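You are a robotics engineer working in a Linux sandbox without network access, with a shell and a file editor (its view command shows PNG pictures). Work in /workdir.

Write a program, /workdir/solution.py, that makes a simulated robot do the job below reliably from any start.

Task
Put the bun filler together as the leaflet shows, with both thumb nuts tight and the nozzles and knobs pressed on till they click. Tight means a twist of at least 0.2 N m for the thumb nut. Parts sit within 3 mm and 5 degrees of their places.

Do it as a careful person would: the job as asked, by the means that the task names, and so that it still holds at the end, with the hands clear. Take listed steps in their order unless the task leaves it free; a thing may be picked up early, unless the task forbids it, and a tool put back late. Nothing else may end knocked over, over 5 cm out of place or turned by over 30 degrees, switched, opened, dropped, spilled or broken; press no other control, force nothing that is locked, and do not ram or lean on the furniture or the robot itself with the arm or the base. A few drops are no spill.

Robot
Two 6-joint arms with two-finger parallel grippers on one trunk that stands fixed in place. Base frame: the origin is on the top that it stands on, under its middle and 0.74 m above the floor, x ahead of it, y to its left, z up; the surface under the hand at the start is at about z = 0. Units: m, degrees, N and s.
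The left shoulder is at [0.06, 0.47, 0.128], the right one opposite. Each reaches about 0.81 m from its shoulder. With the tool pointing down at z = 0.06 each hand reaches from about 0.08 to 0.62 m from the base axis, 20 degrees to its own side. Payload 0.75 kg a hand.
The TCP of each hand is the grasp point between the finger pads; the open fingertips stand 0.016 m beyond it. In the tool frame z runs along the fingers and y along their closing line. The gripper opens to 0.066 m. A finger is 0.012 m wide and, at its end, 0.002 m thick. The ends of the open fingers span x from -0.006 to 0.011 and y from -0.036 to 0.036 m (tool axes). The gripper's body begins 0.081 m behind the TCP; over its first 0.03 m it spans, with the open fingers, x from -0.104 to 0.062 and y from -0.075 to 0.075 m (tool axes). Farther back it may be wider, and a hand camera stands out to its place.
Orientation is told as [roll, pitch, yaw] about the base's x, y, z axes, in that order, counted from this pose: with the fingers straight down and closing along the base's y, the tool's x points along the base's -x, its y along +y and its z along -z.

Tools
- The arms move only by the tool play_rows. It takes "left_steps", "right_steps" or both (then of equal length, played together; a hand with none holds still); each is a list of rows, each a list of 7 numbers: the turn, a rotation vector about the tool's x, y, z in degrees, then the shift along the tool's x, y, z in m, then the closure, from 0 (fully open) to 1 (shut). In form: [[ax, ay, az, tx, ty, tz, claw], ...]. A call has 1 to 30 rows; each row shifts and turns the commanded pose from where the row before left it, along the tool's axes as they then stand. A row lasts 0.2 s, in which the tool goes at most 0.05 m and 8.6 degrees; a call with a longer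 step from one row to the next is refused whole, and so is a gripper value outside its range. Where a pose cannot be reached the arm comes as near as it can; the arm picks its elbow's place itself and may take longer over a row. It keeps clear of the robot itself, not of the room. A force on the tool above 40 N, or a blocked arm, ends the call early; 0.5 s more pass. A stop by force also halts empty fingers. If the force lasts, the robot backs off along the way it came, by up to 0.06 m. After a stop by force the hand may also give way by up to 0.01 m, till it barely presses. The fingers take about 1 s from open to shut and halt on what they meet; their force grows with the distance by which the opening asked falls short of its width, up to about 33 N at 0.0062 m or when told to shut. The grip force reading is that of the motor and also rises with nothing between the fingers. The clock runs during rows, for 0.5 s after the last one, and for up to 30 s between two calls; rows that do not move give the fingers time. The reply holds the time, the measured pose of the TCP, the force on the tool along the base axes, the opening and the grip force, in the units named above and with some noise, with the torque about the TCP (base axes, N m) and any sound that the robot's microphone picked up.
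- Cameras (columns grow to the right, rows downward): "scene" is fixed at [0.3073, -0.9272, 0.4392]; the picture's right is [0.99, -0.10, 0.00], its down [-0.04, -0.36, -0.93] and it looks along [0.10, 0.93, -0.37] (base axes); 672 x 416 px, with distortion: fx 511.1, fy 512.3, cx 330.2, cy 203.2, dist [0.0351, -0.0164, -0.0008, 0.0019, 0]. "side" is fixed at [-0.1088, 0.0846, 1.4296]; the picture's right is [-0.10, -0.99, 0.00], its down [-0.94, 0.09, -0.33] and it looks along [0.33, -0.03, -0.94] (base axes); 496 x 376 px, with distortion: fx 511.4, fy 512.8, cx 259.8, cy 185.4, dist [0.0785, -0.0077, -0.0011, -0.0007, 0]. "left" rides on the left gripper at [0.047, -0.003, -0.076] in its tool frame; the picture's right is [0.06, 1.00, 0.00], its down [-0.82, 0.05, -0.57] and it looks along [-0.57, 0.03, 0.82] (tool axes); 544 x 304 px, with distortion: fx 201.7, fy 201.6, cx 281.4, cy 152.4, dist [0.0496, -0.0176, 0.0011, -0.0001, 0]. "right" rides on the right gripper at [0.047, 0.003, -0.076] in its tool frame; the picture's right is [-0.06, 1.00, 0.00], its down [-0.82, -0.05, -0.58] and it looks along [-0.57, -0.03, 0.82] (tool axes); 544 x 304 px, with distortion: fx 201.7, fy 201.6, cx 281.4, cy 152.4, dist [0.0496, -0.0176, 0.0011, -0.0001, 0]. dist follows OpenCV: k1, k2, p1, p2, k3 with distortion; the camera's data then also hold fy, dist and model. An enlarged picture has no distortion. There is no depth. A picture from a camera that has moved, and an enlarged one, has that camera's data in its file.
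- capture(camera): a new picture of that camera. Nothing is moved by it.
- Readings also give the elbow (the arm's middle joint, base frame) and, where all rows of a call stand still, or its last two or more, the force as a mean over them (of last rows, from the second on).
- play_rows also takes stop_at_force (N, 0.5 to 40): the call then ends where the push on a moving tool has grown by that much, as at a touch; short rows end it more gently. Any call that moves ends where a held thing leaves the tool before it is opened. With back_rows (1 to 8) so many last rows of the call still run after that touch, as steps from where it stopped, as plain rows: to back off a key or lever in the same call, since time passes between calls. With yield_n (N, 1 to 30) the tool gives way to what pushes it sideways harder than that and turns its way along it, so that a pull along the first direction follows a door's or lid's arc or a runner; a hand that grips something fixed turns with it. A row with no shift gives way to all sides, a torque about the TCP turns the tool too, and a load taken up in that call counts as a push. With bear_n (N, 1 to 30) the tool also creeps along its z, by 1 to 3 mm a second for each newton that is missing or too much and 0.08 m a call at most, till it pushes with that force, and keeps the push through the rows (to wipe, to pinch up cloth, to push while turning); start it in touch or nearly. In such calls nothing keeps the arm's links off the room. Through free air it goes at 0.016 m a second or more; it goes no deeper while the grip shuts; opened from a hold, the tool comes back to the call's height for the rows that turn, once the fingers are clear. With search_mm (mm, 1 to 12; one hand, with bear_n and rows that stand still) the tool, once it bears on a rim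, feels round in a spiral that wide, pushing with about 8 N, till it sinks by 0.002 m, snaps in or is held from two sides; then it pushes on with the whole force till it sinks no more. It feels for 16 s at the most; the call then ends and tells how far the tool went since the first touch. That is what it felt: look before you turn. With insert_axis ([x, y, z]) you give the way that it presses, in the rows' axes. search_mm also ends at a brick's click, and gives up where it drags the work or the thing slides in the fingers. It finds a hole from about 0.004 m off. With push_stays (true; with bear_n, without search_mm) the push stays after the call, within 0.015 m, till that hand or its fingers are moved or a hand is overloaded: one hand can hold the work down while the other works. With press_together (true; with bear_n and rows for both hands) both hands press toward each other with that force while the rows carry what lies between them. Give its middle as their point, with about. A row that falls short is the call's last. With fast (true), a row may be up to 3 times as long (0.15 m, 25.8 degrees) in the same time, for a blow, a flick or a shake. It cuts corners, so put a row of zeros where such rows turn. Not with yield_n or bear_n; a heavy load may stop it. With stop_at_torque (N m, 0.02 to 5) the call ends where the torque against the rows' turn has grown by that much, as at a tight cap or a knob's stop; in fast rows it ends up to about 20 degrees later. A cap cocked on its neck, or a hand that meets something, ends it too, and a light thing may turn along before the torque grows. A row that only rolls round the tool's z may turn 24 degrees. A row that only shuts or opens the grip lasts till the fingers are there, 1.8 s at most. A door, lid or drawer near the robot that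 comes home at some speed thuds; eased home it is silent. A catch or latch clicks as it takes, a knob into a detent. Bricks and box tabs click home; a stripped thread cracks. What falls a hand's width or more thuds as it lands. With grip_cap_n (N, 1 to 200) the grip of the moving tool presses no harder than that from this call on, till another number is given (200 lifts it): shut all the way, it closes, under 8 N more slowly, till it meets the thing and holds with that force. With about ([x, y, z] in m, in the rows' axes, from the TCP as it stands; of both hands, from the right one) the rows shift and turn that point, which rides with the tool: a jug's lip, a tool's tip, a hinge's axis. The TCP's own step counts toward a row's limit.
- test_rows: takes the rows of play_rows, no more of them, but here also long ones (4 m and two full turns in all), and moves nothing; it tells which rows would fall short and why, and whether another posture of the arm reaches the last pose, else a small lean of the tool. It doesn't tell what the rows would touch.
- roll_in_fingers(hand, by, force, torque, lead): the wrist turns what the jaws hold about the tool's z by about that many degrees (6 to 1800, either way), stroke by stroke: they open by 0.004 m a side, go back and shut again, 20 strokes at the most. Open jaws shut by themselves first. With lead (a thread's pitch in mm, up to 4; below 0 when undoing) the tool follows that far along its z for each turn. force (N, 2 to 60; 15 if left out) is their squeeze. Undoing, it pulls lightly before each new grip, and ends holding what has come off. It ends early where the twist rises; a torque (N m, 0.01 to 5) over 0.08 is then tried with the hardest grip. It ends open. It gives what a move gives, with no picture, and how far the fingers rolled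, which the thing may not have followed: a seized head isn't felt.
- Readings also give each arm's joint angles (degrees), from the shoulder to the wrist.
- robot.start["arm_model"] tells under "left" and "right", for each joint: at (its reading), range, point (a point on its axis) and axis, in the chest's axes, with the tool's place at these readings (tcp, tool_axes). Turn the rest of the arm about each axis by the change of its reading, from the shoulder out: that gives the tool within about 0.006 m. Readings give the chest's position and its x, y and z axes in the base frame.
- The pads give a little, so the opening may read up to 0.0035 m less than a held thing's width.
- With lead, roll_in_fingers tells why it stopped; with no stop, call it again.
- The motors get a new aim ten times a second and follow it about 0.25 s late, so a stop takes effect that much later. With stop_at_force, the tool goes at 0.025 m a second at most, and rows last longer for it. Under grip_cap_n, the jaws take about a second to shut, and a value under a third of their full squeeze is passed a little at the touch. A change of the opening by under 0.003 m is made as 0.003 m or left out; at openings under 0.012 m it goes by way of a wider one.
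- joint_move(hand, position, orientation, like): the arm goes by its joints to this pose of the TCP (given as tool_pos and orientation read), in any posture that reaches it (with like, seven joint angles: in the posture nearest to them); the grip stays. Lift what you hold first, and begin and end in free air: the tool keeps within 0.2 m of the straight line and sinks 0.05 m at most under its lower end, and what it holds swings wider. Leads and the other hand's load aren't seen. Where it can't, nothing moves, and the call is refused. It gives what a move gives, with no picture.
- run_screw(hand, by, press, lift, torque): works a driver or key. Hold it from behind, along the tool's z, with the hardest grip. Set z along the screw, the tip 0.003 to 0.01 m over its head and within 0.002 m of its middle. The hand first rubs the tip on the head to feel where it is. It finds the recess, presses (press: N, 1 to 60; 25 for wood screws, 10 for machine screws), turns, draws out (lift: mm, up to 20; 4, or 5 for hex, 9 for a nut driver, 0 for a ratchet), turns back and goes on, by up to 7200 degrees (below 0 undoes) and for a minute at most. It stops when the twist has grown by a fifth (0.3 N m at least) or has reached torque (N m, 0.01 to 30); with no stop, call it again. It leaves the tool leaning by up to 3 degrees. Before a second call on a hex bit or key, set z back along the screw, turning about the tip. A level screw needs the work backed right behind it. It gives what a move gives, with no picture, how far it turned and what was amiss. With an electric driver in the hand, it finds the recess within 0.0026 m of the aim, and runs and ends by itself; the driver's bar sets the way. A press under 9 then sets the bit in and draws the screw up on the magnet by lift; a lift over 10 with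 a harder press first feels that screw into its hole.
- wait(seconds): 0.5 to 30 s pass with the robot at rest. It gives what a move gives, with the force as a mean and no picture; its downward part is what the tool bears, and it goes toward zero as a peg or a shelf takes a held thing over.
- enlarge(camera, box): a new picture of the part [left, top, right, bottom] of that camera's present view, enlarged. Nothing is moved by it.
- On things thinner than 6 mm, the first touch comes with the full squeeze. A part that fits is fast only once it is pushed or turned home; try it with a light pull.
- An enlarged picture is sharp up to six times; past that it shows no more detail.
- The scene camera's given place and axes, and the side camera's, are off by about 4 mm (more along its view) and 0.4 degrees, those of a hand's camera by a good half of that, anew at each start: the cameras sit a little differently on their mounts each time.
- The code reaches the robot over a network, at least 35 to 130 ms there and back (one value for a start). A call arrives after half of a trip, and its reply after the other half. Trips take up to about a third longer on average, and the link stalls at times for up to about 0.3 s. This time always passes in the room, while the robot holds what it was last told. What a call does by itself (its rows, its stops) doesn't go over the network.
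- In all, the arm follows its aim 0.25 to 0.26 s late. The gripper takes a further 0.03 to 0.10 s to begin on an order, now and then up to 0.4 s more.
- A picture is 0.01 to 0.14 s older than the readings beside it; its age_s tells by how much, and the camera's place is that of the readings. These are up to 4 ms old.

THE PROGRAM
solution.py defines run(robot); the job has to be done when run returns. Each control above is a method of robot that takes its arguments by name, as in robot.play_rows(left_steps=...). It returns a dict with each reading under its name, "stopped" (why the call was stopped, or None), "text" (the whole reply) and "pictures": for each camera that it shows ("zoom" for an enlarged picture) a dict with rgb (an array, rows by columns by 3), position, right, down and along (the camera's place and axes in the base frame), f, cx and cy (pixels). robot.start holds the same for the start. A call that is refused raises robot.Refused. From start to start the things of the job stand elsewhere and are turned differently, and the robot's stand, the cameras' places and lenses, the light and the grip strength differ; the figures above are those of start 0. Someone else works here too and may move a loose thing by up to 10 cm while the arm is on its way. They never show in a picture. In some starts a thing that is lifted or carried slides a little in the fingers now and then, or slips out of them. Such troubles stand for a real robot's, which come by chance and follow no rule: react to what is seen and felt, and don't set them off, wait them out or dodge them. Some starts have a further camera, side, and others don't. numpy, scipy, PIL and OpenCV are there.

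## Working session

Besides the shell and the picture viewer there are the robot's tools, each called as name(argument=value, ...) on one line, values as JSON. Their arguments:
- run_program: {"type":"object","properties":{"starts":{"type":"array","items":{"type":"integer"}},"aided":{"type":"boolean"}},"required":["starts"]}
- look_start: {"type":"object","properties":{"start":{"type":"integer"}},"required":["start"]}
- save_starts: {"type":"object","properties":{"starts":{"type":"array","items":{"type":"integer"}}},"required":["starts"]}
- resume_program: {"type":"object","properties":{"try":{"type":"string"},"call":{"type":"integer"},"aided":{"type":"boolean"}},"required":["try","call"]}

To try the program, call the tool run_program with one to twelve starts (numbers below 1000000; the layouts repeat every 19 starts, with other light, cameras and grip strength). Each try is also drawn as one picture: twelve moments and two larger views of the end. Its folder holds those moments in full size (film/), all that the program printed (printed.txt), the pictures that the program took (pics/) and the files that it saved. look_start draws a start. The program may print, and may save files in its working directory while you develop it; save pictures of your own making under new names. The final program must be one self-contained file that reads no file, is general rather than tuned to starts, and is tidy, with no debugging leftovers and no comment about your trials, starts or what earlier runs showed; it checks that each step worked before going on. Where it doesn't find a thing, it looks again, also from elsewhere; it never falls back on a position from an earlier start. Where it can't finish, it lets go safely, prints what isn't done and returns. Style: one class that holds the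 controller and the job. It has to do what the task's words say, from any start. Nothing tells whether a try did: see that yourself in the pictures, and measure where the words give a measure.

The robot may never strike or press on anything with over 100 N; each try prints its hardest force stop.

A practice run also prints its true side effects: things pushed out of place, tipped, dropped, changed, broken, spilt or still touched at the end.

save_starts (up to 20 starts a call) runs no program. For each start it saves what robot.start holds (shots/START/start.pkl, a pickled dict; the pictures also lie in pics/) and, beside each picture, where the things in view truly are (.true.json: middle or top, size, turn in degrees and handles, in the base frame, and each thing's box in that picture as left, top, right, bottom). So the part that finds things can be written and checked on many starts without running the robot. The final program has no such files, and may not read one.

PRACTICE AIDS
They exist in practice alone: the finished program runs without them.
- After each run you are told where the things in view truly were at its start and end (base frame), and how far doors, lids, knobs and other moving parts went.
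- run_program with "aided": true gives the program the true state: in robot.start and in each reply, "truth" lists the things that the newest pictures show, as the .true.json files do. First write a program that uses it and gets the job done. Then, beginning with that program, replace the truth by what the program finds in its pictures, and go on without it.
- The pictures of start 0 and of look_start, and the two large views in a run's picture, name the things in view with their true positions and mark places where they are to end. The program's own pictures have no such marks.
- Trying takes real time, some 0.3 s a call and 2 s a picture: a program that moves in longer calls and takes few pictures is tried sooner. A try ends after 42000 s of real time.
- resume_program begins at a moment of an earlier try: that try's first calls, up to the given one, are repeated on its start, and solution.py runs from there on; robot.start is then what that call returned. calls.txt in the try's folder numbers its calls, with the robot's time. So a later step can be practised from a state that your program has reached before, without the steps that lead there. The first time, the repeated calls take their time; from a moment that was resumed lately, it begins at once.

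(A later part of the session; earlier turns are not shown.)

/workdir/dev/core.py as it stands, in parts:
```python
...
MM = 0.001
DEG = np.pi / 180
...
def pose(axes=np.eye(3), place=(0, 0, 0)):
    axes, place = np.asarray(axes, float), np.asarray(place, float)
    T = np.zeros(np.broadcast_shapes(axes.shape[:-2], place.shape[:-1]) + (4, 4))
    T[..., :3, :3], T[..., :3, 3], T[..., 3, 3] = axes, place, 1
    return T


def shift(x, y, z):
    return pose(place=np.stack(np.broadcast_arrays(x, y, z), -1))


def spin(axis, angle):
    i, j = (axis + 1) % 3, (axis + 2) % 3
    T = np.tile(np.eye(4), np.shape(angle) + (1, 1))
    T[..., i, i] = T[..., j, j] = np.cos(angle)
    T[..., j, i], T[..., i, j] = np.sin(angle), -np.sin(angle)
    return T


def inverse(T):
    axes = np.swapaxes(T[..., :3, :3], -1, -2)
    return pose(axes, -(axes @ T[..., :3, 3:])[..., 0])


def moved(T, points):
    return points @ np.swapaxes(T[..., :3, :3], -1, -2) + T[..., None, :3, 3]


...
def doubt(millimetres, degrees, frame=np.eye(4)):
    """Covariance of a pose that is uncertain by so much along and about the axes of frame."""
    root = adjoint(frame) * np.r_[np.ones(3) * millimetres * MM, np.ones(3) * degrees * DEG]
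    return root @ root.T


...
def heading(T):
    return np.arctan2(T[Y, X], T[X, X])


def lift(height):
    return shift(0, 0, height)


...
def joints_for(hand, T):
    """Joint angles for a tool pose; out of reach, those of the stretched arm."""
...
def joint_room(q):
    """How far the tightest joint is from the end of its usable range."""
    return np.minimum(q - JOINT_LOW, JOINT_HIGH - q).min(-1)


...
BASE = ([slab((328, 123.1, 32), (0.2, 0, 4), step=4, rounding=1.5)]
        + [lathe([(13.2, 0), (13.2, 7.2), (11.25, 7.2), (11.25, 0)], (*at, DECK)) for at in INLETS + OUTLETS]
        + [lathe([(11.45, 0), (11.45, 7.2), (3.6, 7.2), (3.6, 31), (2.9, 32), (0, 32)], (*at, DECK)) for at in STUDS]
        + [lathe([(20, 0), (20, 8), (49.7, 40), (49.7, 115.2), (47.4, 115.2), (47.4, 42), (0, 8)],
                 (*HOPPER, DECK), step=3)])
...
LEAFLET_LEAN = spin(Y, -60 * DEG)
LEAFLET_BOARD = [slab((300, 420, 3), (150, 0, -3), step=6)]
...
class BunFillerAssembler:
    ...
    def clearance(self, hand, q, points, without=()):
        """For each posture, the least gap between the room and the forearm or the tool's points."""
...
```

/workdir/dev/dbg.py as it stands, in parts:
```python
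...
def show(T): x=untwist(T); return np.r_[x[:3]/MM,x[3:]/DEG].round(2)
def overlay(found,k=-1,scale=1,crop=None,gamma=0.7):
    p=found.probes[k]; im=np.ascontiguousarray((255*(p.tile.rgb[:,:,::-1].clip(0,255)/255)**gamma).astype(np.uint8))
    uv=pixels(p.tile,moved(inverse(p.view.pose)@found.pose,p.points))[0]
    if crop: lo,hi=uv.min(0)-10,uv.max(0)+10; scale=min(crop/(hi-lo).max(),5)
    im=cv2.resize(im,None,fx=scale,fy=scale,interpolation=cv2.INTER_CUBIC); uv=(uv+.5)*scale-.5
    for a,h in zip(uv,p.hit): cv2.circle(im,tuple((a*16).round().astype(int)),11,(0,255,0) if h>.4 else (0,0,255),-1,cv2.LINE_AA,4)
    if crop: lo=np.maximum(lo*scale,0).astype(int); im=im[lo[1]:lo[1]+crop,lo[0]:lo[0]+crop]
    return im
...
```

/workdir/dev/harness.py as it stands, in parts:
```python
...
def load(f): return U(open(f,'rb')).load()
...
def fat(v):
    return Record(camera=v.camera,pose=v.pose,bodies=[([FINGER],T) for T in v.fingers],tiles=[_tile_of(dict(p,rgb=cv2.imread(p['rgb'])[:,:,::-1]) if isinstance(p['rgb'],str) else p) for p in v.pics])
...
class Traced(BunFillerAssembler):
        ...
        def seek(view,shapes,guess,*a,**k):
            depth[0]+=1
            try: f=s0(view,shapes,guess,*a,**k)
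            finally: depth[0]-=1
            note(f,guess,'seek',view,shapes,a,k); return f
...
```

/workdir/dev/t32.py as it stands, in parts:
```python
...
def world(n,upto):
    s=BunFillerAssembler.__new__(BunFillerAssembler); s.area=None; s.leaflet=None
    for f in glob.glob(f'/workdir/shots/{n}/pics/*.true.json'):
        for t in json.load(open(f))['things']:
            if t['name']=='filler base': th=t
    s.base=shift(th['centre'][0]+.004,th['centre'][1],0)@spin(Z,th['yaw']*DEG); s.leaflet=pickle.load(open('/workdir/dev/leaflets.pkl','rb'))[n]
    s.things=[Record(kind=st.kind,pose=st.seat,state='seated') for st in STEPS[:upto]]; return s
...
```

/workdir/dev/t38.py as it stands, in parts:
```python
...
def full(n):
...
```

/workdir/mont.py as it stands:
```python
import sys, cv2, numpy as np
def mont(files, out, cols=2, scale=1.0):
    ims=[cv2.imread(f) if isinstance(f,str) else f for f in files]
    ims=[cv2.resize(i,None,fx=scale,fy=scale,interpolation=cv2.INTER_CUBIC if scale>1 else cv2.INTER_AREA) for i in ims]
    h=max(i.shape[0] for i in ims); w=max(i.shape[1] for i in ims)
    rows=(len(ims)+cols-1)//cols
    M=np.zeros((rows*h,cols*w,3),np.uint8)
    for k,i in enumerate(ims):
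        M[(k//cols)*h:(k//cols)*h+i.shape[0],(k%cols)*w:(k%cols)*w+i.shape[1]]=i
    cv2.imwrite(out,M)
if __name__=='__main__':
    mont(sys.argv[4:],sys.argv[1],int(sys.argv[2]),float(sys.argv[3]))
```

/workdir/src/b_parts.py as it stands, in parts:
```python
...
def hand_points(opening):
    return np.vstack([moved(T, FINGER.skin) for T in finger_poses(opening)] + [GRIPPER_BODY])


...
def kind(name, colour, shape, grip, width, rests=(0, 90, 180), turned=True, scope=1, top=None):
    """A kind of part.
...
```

look_start(start=16)

```text
time_s: 0.0
left_tool_pos: [0.3282, 0.1341, 0.2324]
left_orientation: [0.4, 0.4, -0.1]
left_force: [0.1, -0.3, 0.3]
left_torque: [0.03, -0.01, 0.02]
left_gripper_width: 0.066
left_gripper_force: 0.0
left_joint angles: [51.4, 14.6, 0.0, 69.9, 0.1, 96.1, 51.2]
left_elbow: [0.1429, 0.3661, 0.403]
right_tool_pos: [0.3187, -0.1545, 0.2706]
right_orientation: [-0.6, 0.3, 0.0]
right_force: [-0.7, -0.9, 0.1]
right_torque: [-0.03, -0.02, 0.03]
right_gripper_width: 0.066
right_gripper_force: 0.1
right_joint angles: [50.7, 11.2, 0.0, 67.4, -0.1, 102.1, 50.6]
right_elbow: [0.1339, -0.38, 0.4111]
chest position: [-0.0, -0.0001, 0.1281]
chest axes: [[1.0, -0.0002, 0.0], [0.0002, 1.0, 0.0], [0.0, 0.0, 1.0]]
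pictures: runs/039_start16/pics/000_scene.png, runs/039_start16/pics/000_right.png, runs/039_start16/pics/000_left.png, runs/039_start16/pics/000_side.png
```

View /workdir/runs/039_start16/pics/000_scene.png

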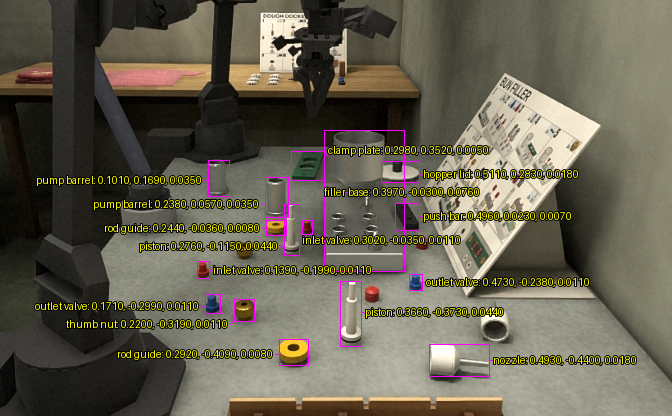

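View /workdir/runs/039_start16/pics/000_side.png

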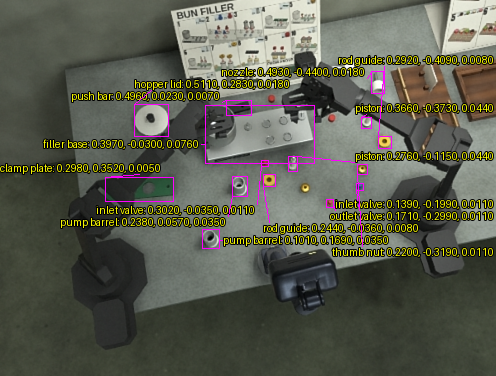

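```bash
cd /workdir/dev; cat > t42.py <<'E'
from t38 import *
def probe_(n,name,upto,pick=0,offs=(0,)):
    s=full(n); th=sorted([t for t in s.things if t.kind.name==name],key=lambda t:-t.pose[0,3])[pick]; k=th.kind; pts=hand_points(k.width+.012)
    s.things=[th]+[Record(kind=st.kind,pose=st.seat,state='seated') for st in STEPS[:upto]]
    print(n,name,upto,show(th.pose))
    for off in offs:
     for side in (0,8,16,24):
      best=[]
      for hand in HANDS:
        for turn in range(0,360,15 if k.turned else 180):
          for sg in ((1,-1) if side else (1,)):
            for lean in range(-40,51,5):
                T=th.pose@shift(off*MM,0,k.grip)@spin(Z,turn*DEG)@spin(X,sg*side*DEG)@spin(Y,-lean*DEG)@DOWN@inverse(GRIP)
                q=joints_for(hand,lift(np.array([0,.025,.05]))@T)
                if joint_room(q).min()<DEG: continue
                best.append((round(s.clearance(hand,q,pts,[th]).min()/MM,1),hand[0],turn,sg*side,lean,round(q[:,2].min()/DEG),round(moved(T,pts)[:,2].min()/MM,1)))
      print('  ',off,side,[' '.join(map(str,b)) for b in sorted(best)[::-1][:4]])
probe_(16,'push bar',0,offs=(0,-20)); probe_(16,'push bar',13,offs=(0,-20,20)); probe_(13,'outlet valve',2); probe_(17,'barrel',4)
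E
python t42.py
```

```text
16 push bar 0 [496.  23.   0.   0.   0.  95.]
   0 0 ['2.0 r 180 0 -30 28 2.5', '-0.3 r 0 0 35 36 1.9', '-0.5 r 180 0 -35 39 2.4', '-1.5 r 0 0 40 43 1.7']
   0 8 ['-1.8 r 0 -8 25 35 -0.3', '-2.0 r 180 8 -25 38 0.2', '-2.0 r 0 -8 30 43 -0.5', '-2.4 r 180 8 -20 26 0.4']
   0 16 ['-5.6 r 180 16 -20 45 -2.0', '-6.1 r 180 16 -25 52 -2.3', '-6.1 r 180 16 -35 61 -2.7', '-6.2 r 180 16 -15 37 -1.7']
   0 24 ['-9.9 r 180 24 -20 57 -4.3', '-10.0 r 180 24 -30 66 -4.7', '-10.1 r 180 24 -15 51 -4.0', '-11.0 r 180 24 -25 62 -4.5']
   -20 0 ['3.6 r 180 0 -25 29 2.8', '3.4 r 0 0 25 23 2.3', '3.2 r 0 0 30 36 2.1', '1.1 r 180 0 -30 39 2.5']
   -20 8 ['-0.1 r 0 -8 25 44 -0.3', '-0.5 r 180 8 -25 47 0.2', '-0.6 r 0 -8 20 36 -0.0', '-0.7 r 180 8 -20 39 0.4']
   -20 16 ['-4.7 r 180 16 -15 46 -1.7', '-4.8 r 180 16 -5 24 -1.1', '-5.0 r 180 16 -10 38 -1.4', '-5.0 r 0 -16 25 56 -2.7']
   -20 24 ['-8.4 r 180 24 -15 58 -4.0', '-8.8 r 180 24 -10 52 -3.7', '-9.0 r 180 24 -5 44 -3.4', '-9.2 r 180 24 0 34 -3.3']
16 push bar 13 [496.  23.   0.   0.   0.  95.]
   0 0 ['-5.9 r 0 0 45 49 1.6', '-6.1 r 180 0 -40 46 2.2', '-7.6 r 0 0 40 43 1.7', '-8.0 r 180 0 -30 28 2.5']
   0 8 ['-1.8 r 0 -8 25 35 -0.3', '-2.4 r 180 8 -20 26 0.4', '-6.8 r 180 8 -25 38 0.2', '-8.9 r 0 -8 30 43 -0.5']
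   0 16 ['-5.6 r 180 16 -20 45 -2.0', '-6.1 r 180 16 -25 52 -2.3', '-6.2 r 180 16 -15 37 -1.7', '-7.6 r 180 16 -30 57 -2.5']
   0 24 ['-9.9 r 180 24 -20 57 -4.3', '-10.1 r 180 24 -15 51 -4.0', '-11.0 r 180 24 -25 62 -4.5', '-11.7 r 180 24 -10 43 -3.7']
   -20 0 ['-4.6 r 0 0 25 23 2.3', '-5.6 r 180 0 -40 52 2.2', '-6.5 r 0 0 45 55 1.6', '-8.0 r 180 0 -25 29 2.8']
   -20 8 ['-6.3 r 180 8 -15 28 0.7', '-8.6 l 180 8 15 31 0.3', '-8.9 r 0 -8 20 36 -0.0', '-11.1 r 180 8 -20 39 0.4']
   -20 16 ['-4.8 r 180 16 -5 24 -1.1', '-5.0 r 180 16 -10 38 -1.4', '-5.8 l 180 16 10 35 -1.8', '-6.2 r 0 -16 25 56 -2.7']
   -20 24 ['-8.8 r 180 24 -10 52 -3.7', '-9.0 r 180 24 -5 44 -3.4', '-9.2 r 180 24 0 34 -3.3', '-9.4 r 180 24 -15 58 -4.0']
   20 0 ['-1.3 r 180 0 -35 27 2.4', '-2.3 r 0 0 40 35 1.7', '-4.5 r 180 0 -40 38 2.2', '-5.3 r 0 0 45 42 1.6']
   20 8 ['-3.3 r 180 8 -30 37 -0.1', '-3.7 r 180 8 -25 24 0.2', '-5.2 r 0 -8 40 48 -0.8', '-5.2 r 0 -8 30 33 -0.5']
   20 16 ['-6.7 r 180 16 -25 44 -2.3', '-7.3 r 180 16 -20 35 -2.0', '-7.8 r 180 16 -35 55 -2.7', '-9.0 r 180 16 -30 50 -2.5']
   20 24 ['-12.6 r 180 24 -25 55 -4.5', '-12.7 r 180 24 -20 49 -4.3', '-12.9 r 180 24 -35 64 -4.9', '-13.4 r 0 -24 40 66 -5.5']
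13 outlet valve 2 [510.  83.   0.   0.   0.   0.]
   0 0 ['0.5 l 270 0 40 71 9.7', '-0.6 l 270 0 45 74 9.6', '-0.8 l 90 0 -40 72 10.2', '-1.0 l 90 0 -35 68 10.4']
   0 8 ['8.2 l 270 8 50 82 8.0', '7.7 l 45 -8 -10 40 10.0', '5.2 l 45 -8 -15 38 9.7', '4.1 l 60 -8 -15 48 9.7']
   0 16 ['8.5 l 45 -16 -20 53 7.9', '8.2 l 75 -16 -30 73 7.5', '7.3 l 60 -16 -20 63 7.9', '6.1 l 60 -16 -25 63 7.7']
   0 24 ['10.0 l 75 -24 -40 83 5.9', '9.2 l 45 -24 -25 63 6.4', '7.6 l 60 -24 -30 73 6.2', '7.2 l 45 -24 -30 61 6.2']
17 barrel 4 [504.  67.   0.   0.   0.   0.]
   0 0 ['19.1 r 90 0 50 35 45.6', '8.2 l 255 0 40 52 45.7', '8.0 l 75 0 -40 53 46.2', '7.2 l 255 0 45 55 45.6']
   0 8 ['15.6 l 240 8 40 45 42.4', '14.1 l 240 8 35 44 42.5', '13.4 r 90 -8 50 46 42.2', '12.0 l 255 8 50 66 42.2']
   0 16 ['21.4 l 225 16 30 42 39.5', '20.5 r 105 -16 50 35 39.1', '20.5 r 105 -16 45 30 39.1', '19.8 l 240 16 45 57 39.1']
   0 24 ['18.4 r 105 -24 45 46 36.2', '18.0 l 240 24 45 67 36.2', '17.7 r 105 -24 50 48 36.2', '17.5 l 225 24 35 54 36.4']
```

```bash
cd /workdir; ls runs | tr '\n' ' '; for d in runs/*/; do [ -f $d/log.txt ] && grep -h " leaflet " $d/log.txt | sed "s|^|$d |"; done; cd dev; python - <<'E'
from t38 import *
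for n in range(19):
    s=world(n,0); print(n,show(s.base)[[0,1,5]],show(s.leaflet)[[0,1,5]],show(inverse(s.base)@s.leaflet)[[0,1,5]])
E
```

```text
002_start1 003_start0 004_start0 005_start0 005_start21 006_start0 006_start19 006_start3 007_start0 008_start0 008_start3 009_start0 009_start11 009_start2 009_start4 010_start0 011_start0 012_start0 013_start0 014_start0 015_start0 016_start0 017_start0 018_start0 019_start0 020_start0 021_start0 022_start0 023_start0 024_start0 025_start0 026_start0 027_start0 028_start0 029_start0 029_start1 030_start1 031_start1 032_start1 033_start1 034_start12 035_start12 036_start12 037_start2 038_start16 039_start16 runs/029_start0/ [68 104s] base [408.     6.86   0.     0.     0.   -89.69] leaflet [549.33 -22.62   0.     0.     0.    -0.39]
runs/029_start1/ [69 107s] base [351.26  22.69   0.     0.     0.   -89.84] leaflet [493.01 -17.49   0.     0.     0.    -0.32]
runs/034_start12/ [69 107s] base [437.54  14.82   0.    -0.    -0.   -90.71] leaflet [541.26 -76.5    0.     0.     0.    -0.13]
runs/037_start2/ [70 110s] base [444.6  -83.45   0.     0.     0.    84.88] leaflet [558.25 -80.53   0.     0.     0.     1.67]
0 [408.   5. -90.] [547.88 -30.26  -0.31] [ 35.26 139.88  89.69]
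1 [352.  20. -90.] [490.2  -25.56  -0.33] [ 45.56 138.2   89.67]
2 [448. -91.  84.] [541.65 -52.39   0.52] [ 48.19 -89.1  -83.48]
3 [401. -30. -90.] [551.18 -70.38  -0.21] [ 40.38 150.18  89.79]
4 [402. 170. -90.] [543.48 126.8   -0.75] [ 43.2  141.48  89.25]
5 [384. -33. -94.] [536.45 -75.67   0.21] [ 31.93 155.06  94.21]
6 [412.  63. -88.] [534.48  39.62   0.7 ] [ 27.64 121.59  88.7 ]
7 [370.  -9. -87.] [559.97 -22.32  -0.11] [ 23.25 189.01  86.89]
8 [383. -40. -89.] [ 554.7  -111.03    0.24] [ 74.01 170.43  89.24]
9 [398.  83. -89.] [537.18  22.32  -0.19] [ 63.1  138.1   88.81]
10 [415.  35. -91.] [537.    28.56  -0.08] [  4.31 122.09  90.92]
11 [352.  20. -90.] [497.5   -2.18   0.3 ] [ 22.18 145.5   90.3 ]
12 [441.  15. -90.] [583.55 -89.95  -2.78] [104.95 142.55  87.22]
13 [401. -30. -90.] [532.14 -73.72   0.24] [ 43.72 131.14  90.24]
14 [395.  32. -88.] [555.87 -69.09  -0.04] [106.64 157.24  87.96]
15 [401. -30. -90.] [534.63 -82.19   0.22] [ 52.19 133.63  90.22]
16 [401. -30. -90.] [537.43 -62.64  -0.31] [ 32.64 136.43  89.69]
17 [398. -30. -90.] [547.57 -37.58   1.23] [  7.58 149.57  91.23]
18 [396. -21. -89.] [502.12 -70.19  -8.74] [ 51.04 105.24  80.26]
```

```bash
cd /workdir/dev; ls ../runs/037_start2/*.pkl ../runs/034_start12/*.pkl ../runs/029_start0/*.pkl | tr '\n' ' '; cat dbg.py; cat > t43.py <<'E'
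from harness import *
import glob
ims=[]
for run in ('037_start2','034_start12','029_start0','029_start1'):
    d=load(f'/workdir/runs/{run}/ck_search.pkl'); s=BunFillerAssembler.__new__(BunFillerAssembler); vars(s).update(d['st'])
    print(run,show(s.leaflet),len(s.views))
    for v in s.views:
        view=fat(v['view']); guess=s.leaflet@LEAFLET_LEAN; t=time.process_time()
        bodies=[(BASE,s.base)]
        f=seek(view,LEAFLET_BOARD,guess,doubt((15,15,.5),(.2,.2,2),inverse(LEAFLET_LEAN)@shift(0,0,0)),bodies)
        print('  ',view.camera,(view.pose[:3,3]/MM).round(),'q%.2f e%.0f'%(f.quality,f.extent),show(f.pose@inverse(LEAFLET_LEAN)),'%.1fs'%(time.process_time()-t))
        if f.probes and f.extent>40: ims.append(overlay(f))
for i,im in enumerate(ims[:12]): cv2.imwrite(f'/tmp/lf{i:02d}.jpg',im)
E
python t43.py; cd ..; python mont.py /tmp/m.jpg 3 0.6 /tmp/lf*.jpg
```

```text
../runs/029_start0/ck_0.pkl ../runs/029_start0/ck_1.pkl ../runs/029_start0/ck_2.pkl ../runs/029_start0/ck_3.pkl ../runs/029_start0/ck_4.pkl ../runs/029_start0/ck_5.pkl ../runs/029_start0/ck_6.pkl ../runs/029_start0/ck_bearings.pkl ../runs/029_start0/ck_end.pkl ../runs/029_start0/ck_search.pkl ../runs/034_start12/ck_0.pkl ../runs/034_start12/ck_1.pkl ../runs/034_start12/ck_2.pkl ../runs/034_start12/ck_3.pkl ../runs/034_start12/ck_4.pkl ../runs/034_start12/ck_5.pkl ../runs/034_start12/ck_6.pkl ../runs/034_start12/ck_bearings.pkl ../runs/034_start12/ck_end.pkl ../runs/034_start12/ck_pre7.pkl ../runs/034_start12/ck_search.pkl ../runs/037_start2/ck_0.pkl ../runs/037_start2/ck_1.pkl ../runs/037_start2/ck_2.pkl ../runs/037_start2/ck_3.pkl ../runs/037_start2/ck_4.pkl ../runs/037_start2/ck_5.pkl ../runs/037_start2/ck_bearings.pkl ../runs/037_start2/ck_end.pkl ../runs/037_start2/ck_search.pkl from core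 import *
import sys; sys.path.insert(0,'/workdir')
from mont import mont
np.set_printoptions(precision=2,suppress=True,linewidth=200)
def show(T): x=untwist(T); return np.r_[x[:3]/MM,x[3:]/DEG].round(2)
def overlay(found,k=-1,scale=1,crop=None,gamma=0.7):
    p=found.probes[k]; im=np.ascontiguousarray((255*(p.tile.rgb[:,:,::-1].clip(0,255)/255)**gamma).astype(np.uint8))
    uv=pixels(p.tile,moved(inverse(p.view.pose)@found.pose,p.points))[0]
    if crop: lo,hi=uv.min(0)-10,uv.max(0)+10; scale=min(crop/(hi-lo).max(),5)
    im=cv2.resize(im,None,fx=scale,fy=scale,interpolation=cv2.INTER_CUBIC); uv=(uv+.5)*scale-.5
    for a,h in zip(uv,p.hit): cv2.circle(im,tuple((a*16).round().astype(int)),11,(0,255,0) if h>.4 else (0,0,255),-1,cv2.LINE_AA,4)
    if crop: lo=np.maximum(lo*scale,0).astype(int); im=im[lo[1]:lo[1]+crop,lo[0]:lo[0]+crop]
    return im
def reading(r,h): return pose(Rotation.from_euler('xyz',r[h+'_orientation'],degrees=True).as_matrix(),r[h+'_tool_pos'])@DOWN
037_start2 [558.25 -80.53   0.     0.     0.     1.67] 18
   right [102.  -8. 297.] q0.61 e7 [556.73 -80.57  -0.    -0.    -0.     1.81] 0.1s
   left [364. 118. 300.] q0.91 e50 [551.2  -45.08   0.     0.    -0.     1.46] 0.1s
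   right [ 230. -272.  300.] q0.78 e36 [557.71 -46.31   0.     0.01   0.     1.29] 0.1s
   left [231. 381. 299.] q0.77 e32 [554.3  -49.89  -0.03  -0.02   0.     1.85] 0.1s
   right [ 361. -399.  299.] q0.77 e40 [556.56 -40.33   0.02   0.     0.01   1.17] 0.1s
   right [ 366. -142.  300.] q0.86 e29 [553.63 -80.66  -0.     0.     0.     1.59] 0.1s
   left [362. 380. 299.] q0.00 e0 [558.25 -80.53   0.    -0.     0.     1.67] 0.1s
   left [103. 254. 299.] q0.28 e3 [556.89 -69.69  -0.01  -0.     0.     1.75] 0.1s
   left [468. 221. 279.] q0.85 e128 [549.41 -46.6    0.21  -0.16  -0.08   1.07] 0.1s
   right [ 102. -272.  299.] q0.27 e15 [558.62 -88.34   0.    -0.    -0.     1.63] 0.1s
   right [ 492. -267.  298.] q0.85 e38 [551.51 -44.18   0.    -0.    -0.     1.48] 0.1s
   left [553. 305. 276.] q0.00 e0 [558.25 -80.53   0.    -0.     0.     1.67] 0.1s
   left [102. 123. 300.] q0.62 e16 [558.08 -80.53  -0.     0.     0.     1.64] 0.1s
   right [ 362. -398.  299.] q0.79 e32 [556.01 -39.71   0.02  -0.01   0.     1.37] 0.1s
   left [364. 377. 299.] q0.00 e0 [558.25 -80.53   0.    -0.     0.     1.67] 0.1s
   right [ 498. -140.  298.] q0.87 e42 [551.65 -77.71   0.     0.    -0.     1.54] 0.1s
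   right [ 108. -139.  298.] q0.00 e0 [558.25 -80.53   0.    -0.     0.     1.67] 0.1s
   left [523. 352. 279.] q0.81 e112 [548.26 -50.73   0.04  -0.08  -0.03   1.27] 0.1s
034_start12 [541.26 -76.5    0.     0.     0.    -0.13] 6
   right [102.  -9. 300.] q0.63 e13 [542.08 -76.5    0.    -0.     0.     0.1 ] 0.1s
   left [235. 385. 299.] q0.64 e18 [546.   -78.55   0.01   0.     0.    -0.39] 0.1s
   right [ 233. -271.  299.] q0.92 e67 [549.1  -73.03   0.01   0.     0.    -0.49] 0.1s
   left [495. 384. 299.] q0.73 e66 [540.29 -78.58  -0.     0.    -0.01  -0.35] 0.1s
   right [ 363. -399.  298.] q0.75 e39 [549.45 -67.75   0.01   0.03   0.01  -1.01] 0.1s
   right [233.  -8. 297.] q0.91 e59 [548.38 -76.52   0.01   0.    -0.    -0.4 ] 0.1s
029_start0 [549.33 -22.62   0.     0.     0.    -0.39] 7
   right [368.  -9. 300.] q0.69 e10 [557.89 -29.61   0.01  -0.01  -0.     0.13] 0.1s
   left [231. 383. 300.] q0.81 e37 [557.3  -30.09   0.01  -0.     0.    -0.19] 0.1s
   right [ 232. -404.  298.] q0.81 e36 [559.99 -19.71   0.01  -0.01   0.     0.32] 0.1s
   left [103. 119. 298.] q0.50 e24 [556.48 -22.63   0.01  -0.01   0.     0.51] 0.1s
   right [ 363. -275.  303.] q0.90 e47 [558.17 -22.68   0.01  -0.     0.    -0.06] 0.1s
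   left [364. 252. 298.] q0.88 e50 [556.27 -25.48   0.01  -0.02   0.01   0.13] 0.1s
   right [ 362. -399.  298.] q0.00 e0 [549.33 -22.62   0.    -0.     0.    -0.39] 0.1s
029_start1 [493.01 -17.49   0.     0.     0.    -0.32] 6
   right [ 239. -143.  297.] q0.80 e32 [503.22 -17.55   0.01  -0.     0.     0.23] 0.1s
   left [231. 380. 300.] q0.77 e34 [501.98 -23.85   0.01  -0.     0.    -0.31] 0.1s
   right [ 234. -273.  300.] q0.79 e61 [501.81 -18.13   0.01  -0.01  -0.     0.33] 0.1s
   left [103. 121. 299.] q0.78 e27 [505.37 -17.55   0.02  -0.01   0.     0.32] 0.1s
   right [ 362. -400.  296.] q0.66 e27 [495.08 -17.29  -0.     0.01   0.    -0.21] 0.1s
   left [493. 386. 300.] q0.77 e87 [496.37 -25.62   0.     0.02  -0.03   0.11] 0.1s
```

View /tmp/m.jpg

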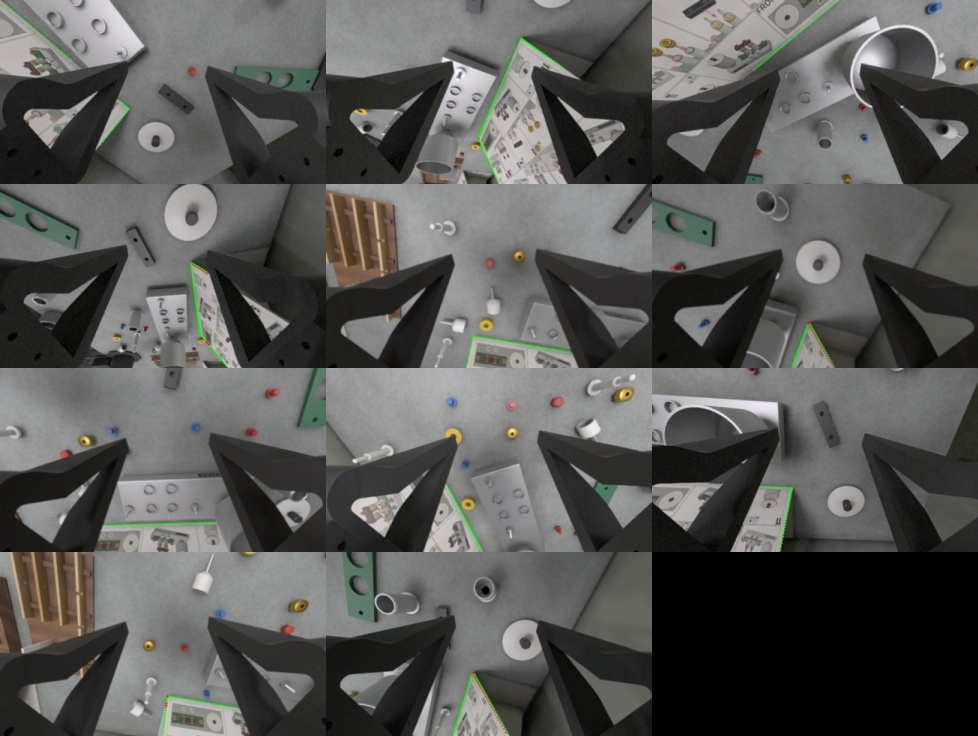

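```bash
cd /workdir/dev; cat > t44.py <<'E'
from harness import *
for run in ('037_start2','034_start12','029_start0','029_start1'):
    d=load(f'/workdir/runs/{run}/ck_search.pkl'); s=BunFillerAssembler.__new__(BunFillerAssembler); vars(s).update(d['st'])
    views=[fat(v['view']) for v in s.views]; bodies=[(BASE,s.base)]
    for lean in (58,60,62,64,66):
        L=spin(Y,-lean*DEG); T=s.leaflet; out=[]
        for rep in range(2):
          for view in views:
            f=seek(view,LEAFLET_BOARD,T@L,doubt((10,20,.5),(.2,.2,1.5),inverse(L)),bodies)
            if f.quality>.7 and f.extent>25:
                F=f.pose@inverse(L); T=shift(*F[:2,3],0)@spin(Z,heading(F))
                if rep: out.append([*T[:2,3]/MM,heading(T)/DEG,f.quality])
        out=np.array(out); print(run,lean,len(out),out.mean(0),out.std(0))
E
python t44.py
```

```text
037_start2 58 10 [552.47 -44.25   1.47   0.81] [2.74 4.39 0.22 0.06]
037_start2 60 10 [552.69 -44.2    1.41   0.82] [2.92 3.86 0.17 0.05]
037_start2 62 10 [552.93 -44.05   1.42   0.81] [3.07 3.17 0.22 0.06]
037_start2 64 8 [552.95 -44.92   1.5    0.8 ] [2.52 3.08 0.14 0.07]
037_start2 66 7 [553.38 -44.87   1.52   0.81] [2.4  3.03 0.16 0.07]
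034_start12 58 3 [548.06 -69.19  -0.37   0.86] [1.08 2.72 0.12 0.07]
034_start12 60 4 [546.63 -71.86  -0.52   0.83] [3.64 4.41 0.18 0.09]
034_start12 62 3 [550.22 -69.72  -1.     0.84] [2.02 2.3  0.7  0.1 ]
034_start12 64 2 [548.78 -72.95  -0.46   0.92] [0.35 0.   0.05 0.  ]
034_start12 66 2 [548.78 -72.92  -0.46   0.91] [0.35 0.   0.04 0.  ]
029_start0 58 4 [557.82 -23.76  -0.01   0.85] [1.7  4.7  0.16 0.04]
029_start0 60 4 [558.24 -23.75   0.17   0.85] [1.18 4.34 0.14 0.04]
029_start0 62 4 [558.58 -23.73   0.31   0.84] [0.82 4.01 0.23 0.04]
029_start0 64 4 [558.95 -23.72   0.45   0.82] [0.59 3.68 0.36 0.05]
029_start0 66 4 [559.31 -23.66   0.6    0.79] [0.67 3.29 0.49 0.06]
029_start1 58 4 [503.39 -19.58   0.28   0.78] [1.28 2.91 0.15 0.01]
029_start1 60 5 [502.11 -22.28   0.28   0.79] [3.04 3.44 0.11 0.02]
029_start1 62 4 [503.66 -19.57   0.37   0.78] [1.3  2.14 0.07 0.03]
029_start1 64 3 [503.51 -18.56   0.34   0.8 ] [1.44 0.01 0.08 0.01]
029_start1 66 3 [503.53 -18.74   0.34   0.8 ] [1.44 0.01 0.07 0.01]
```

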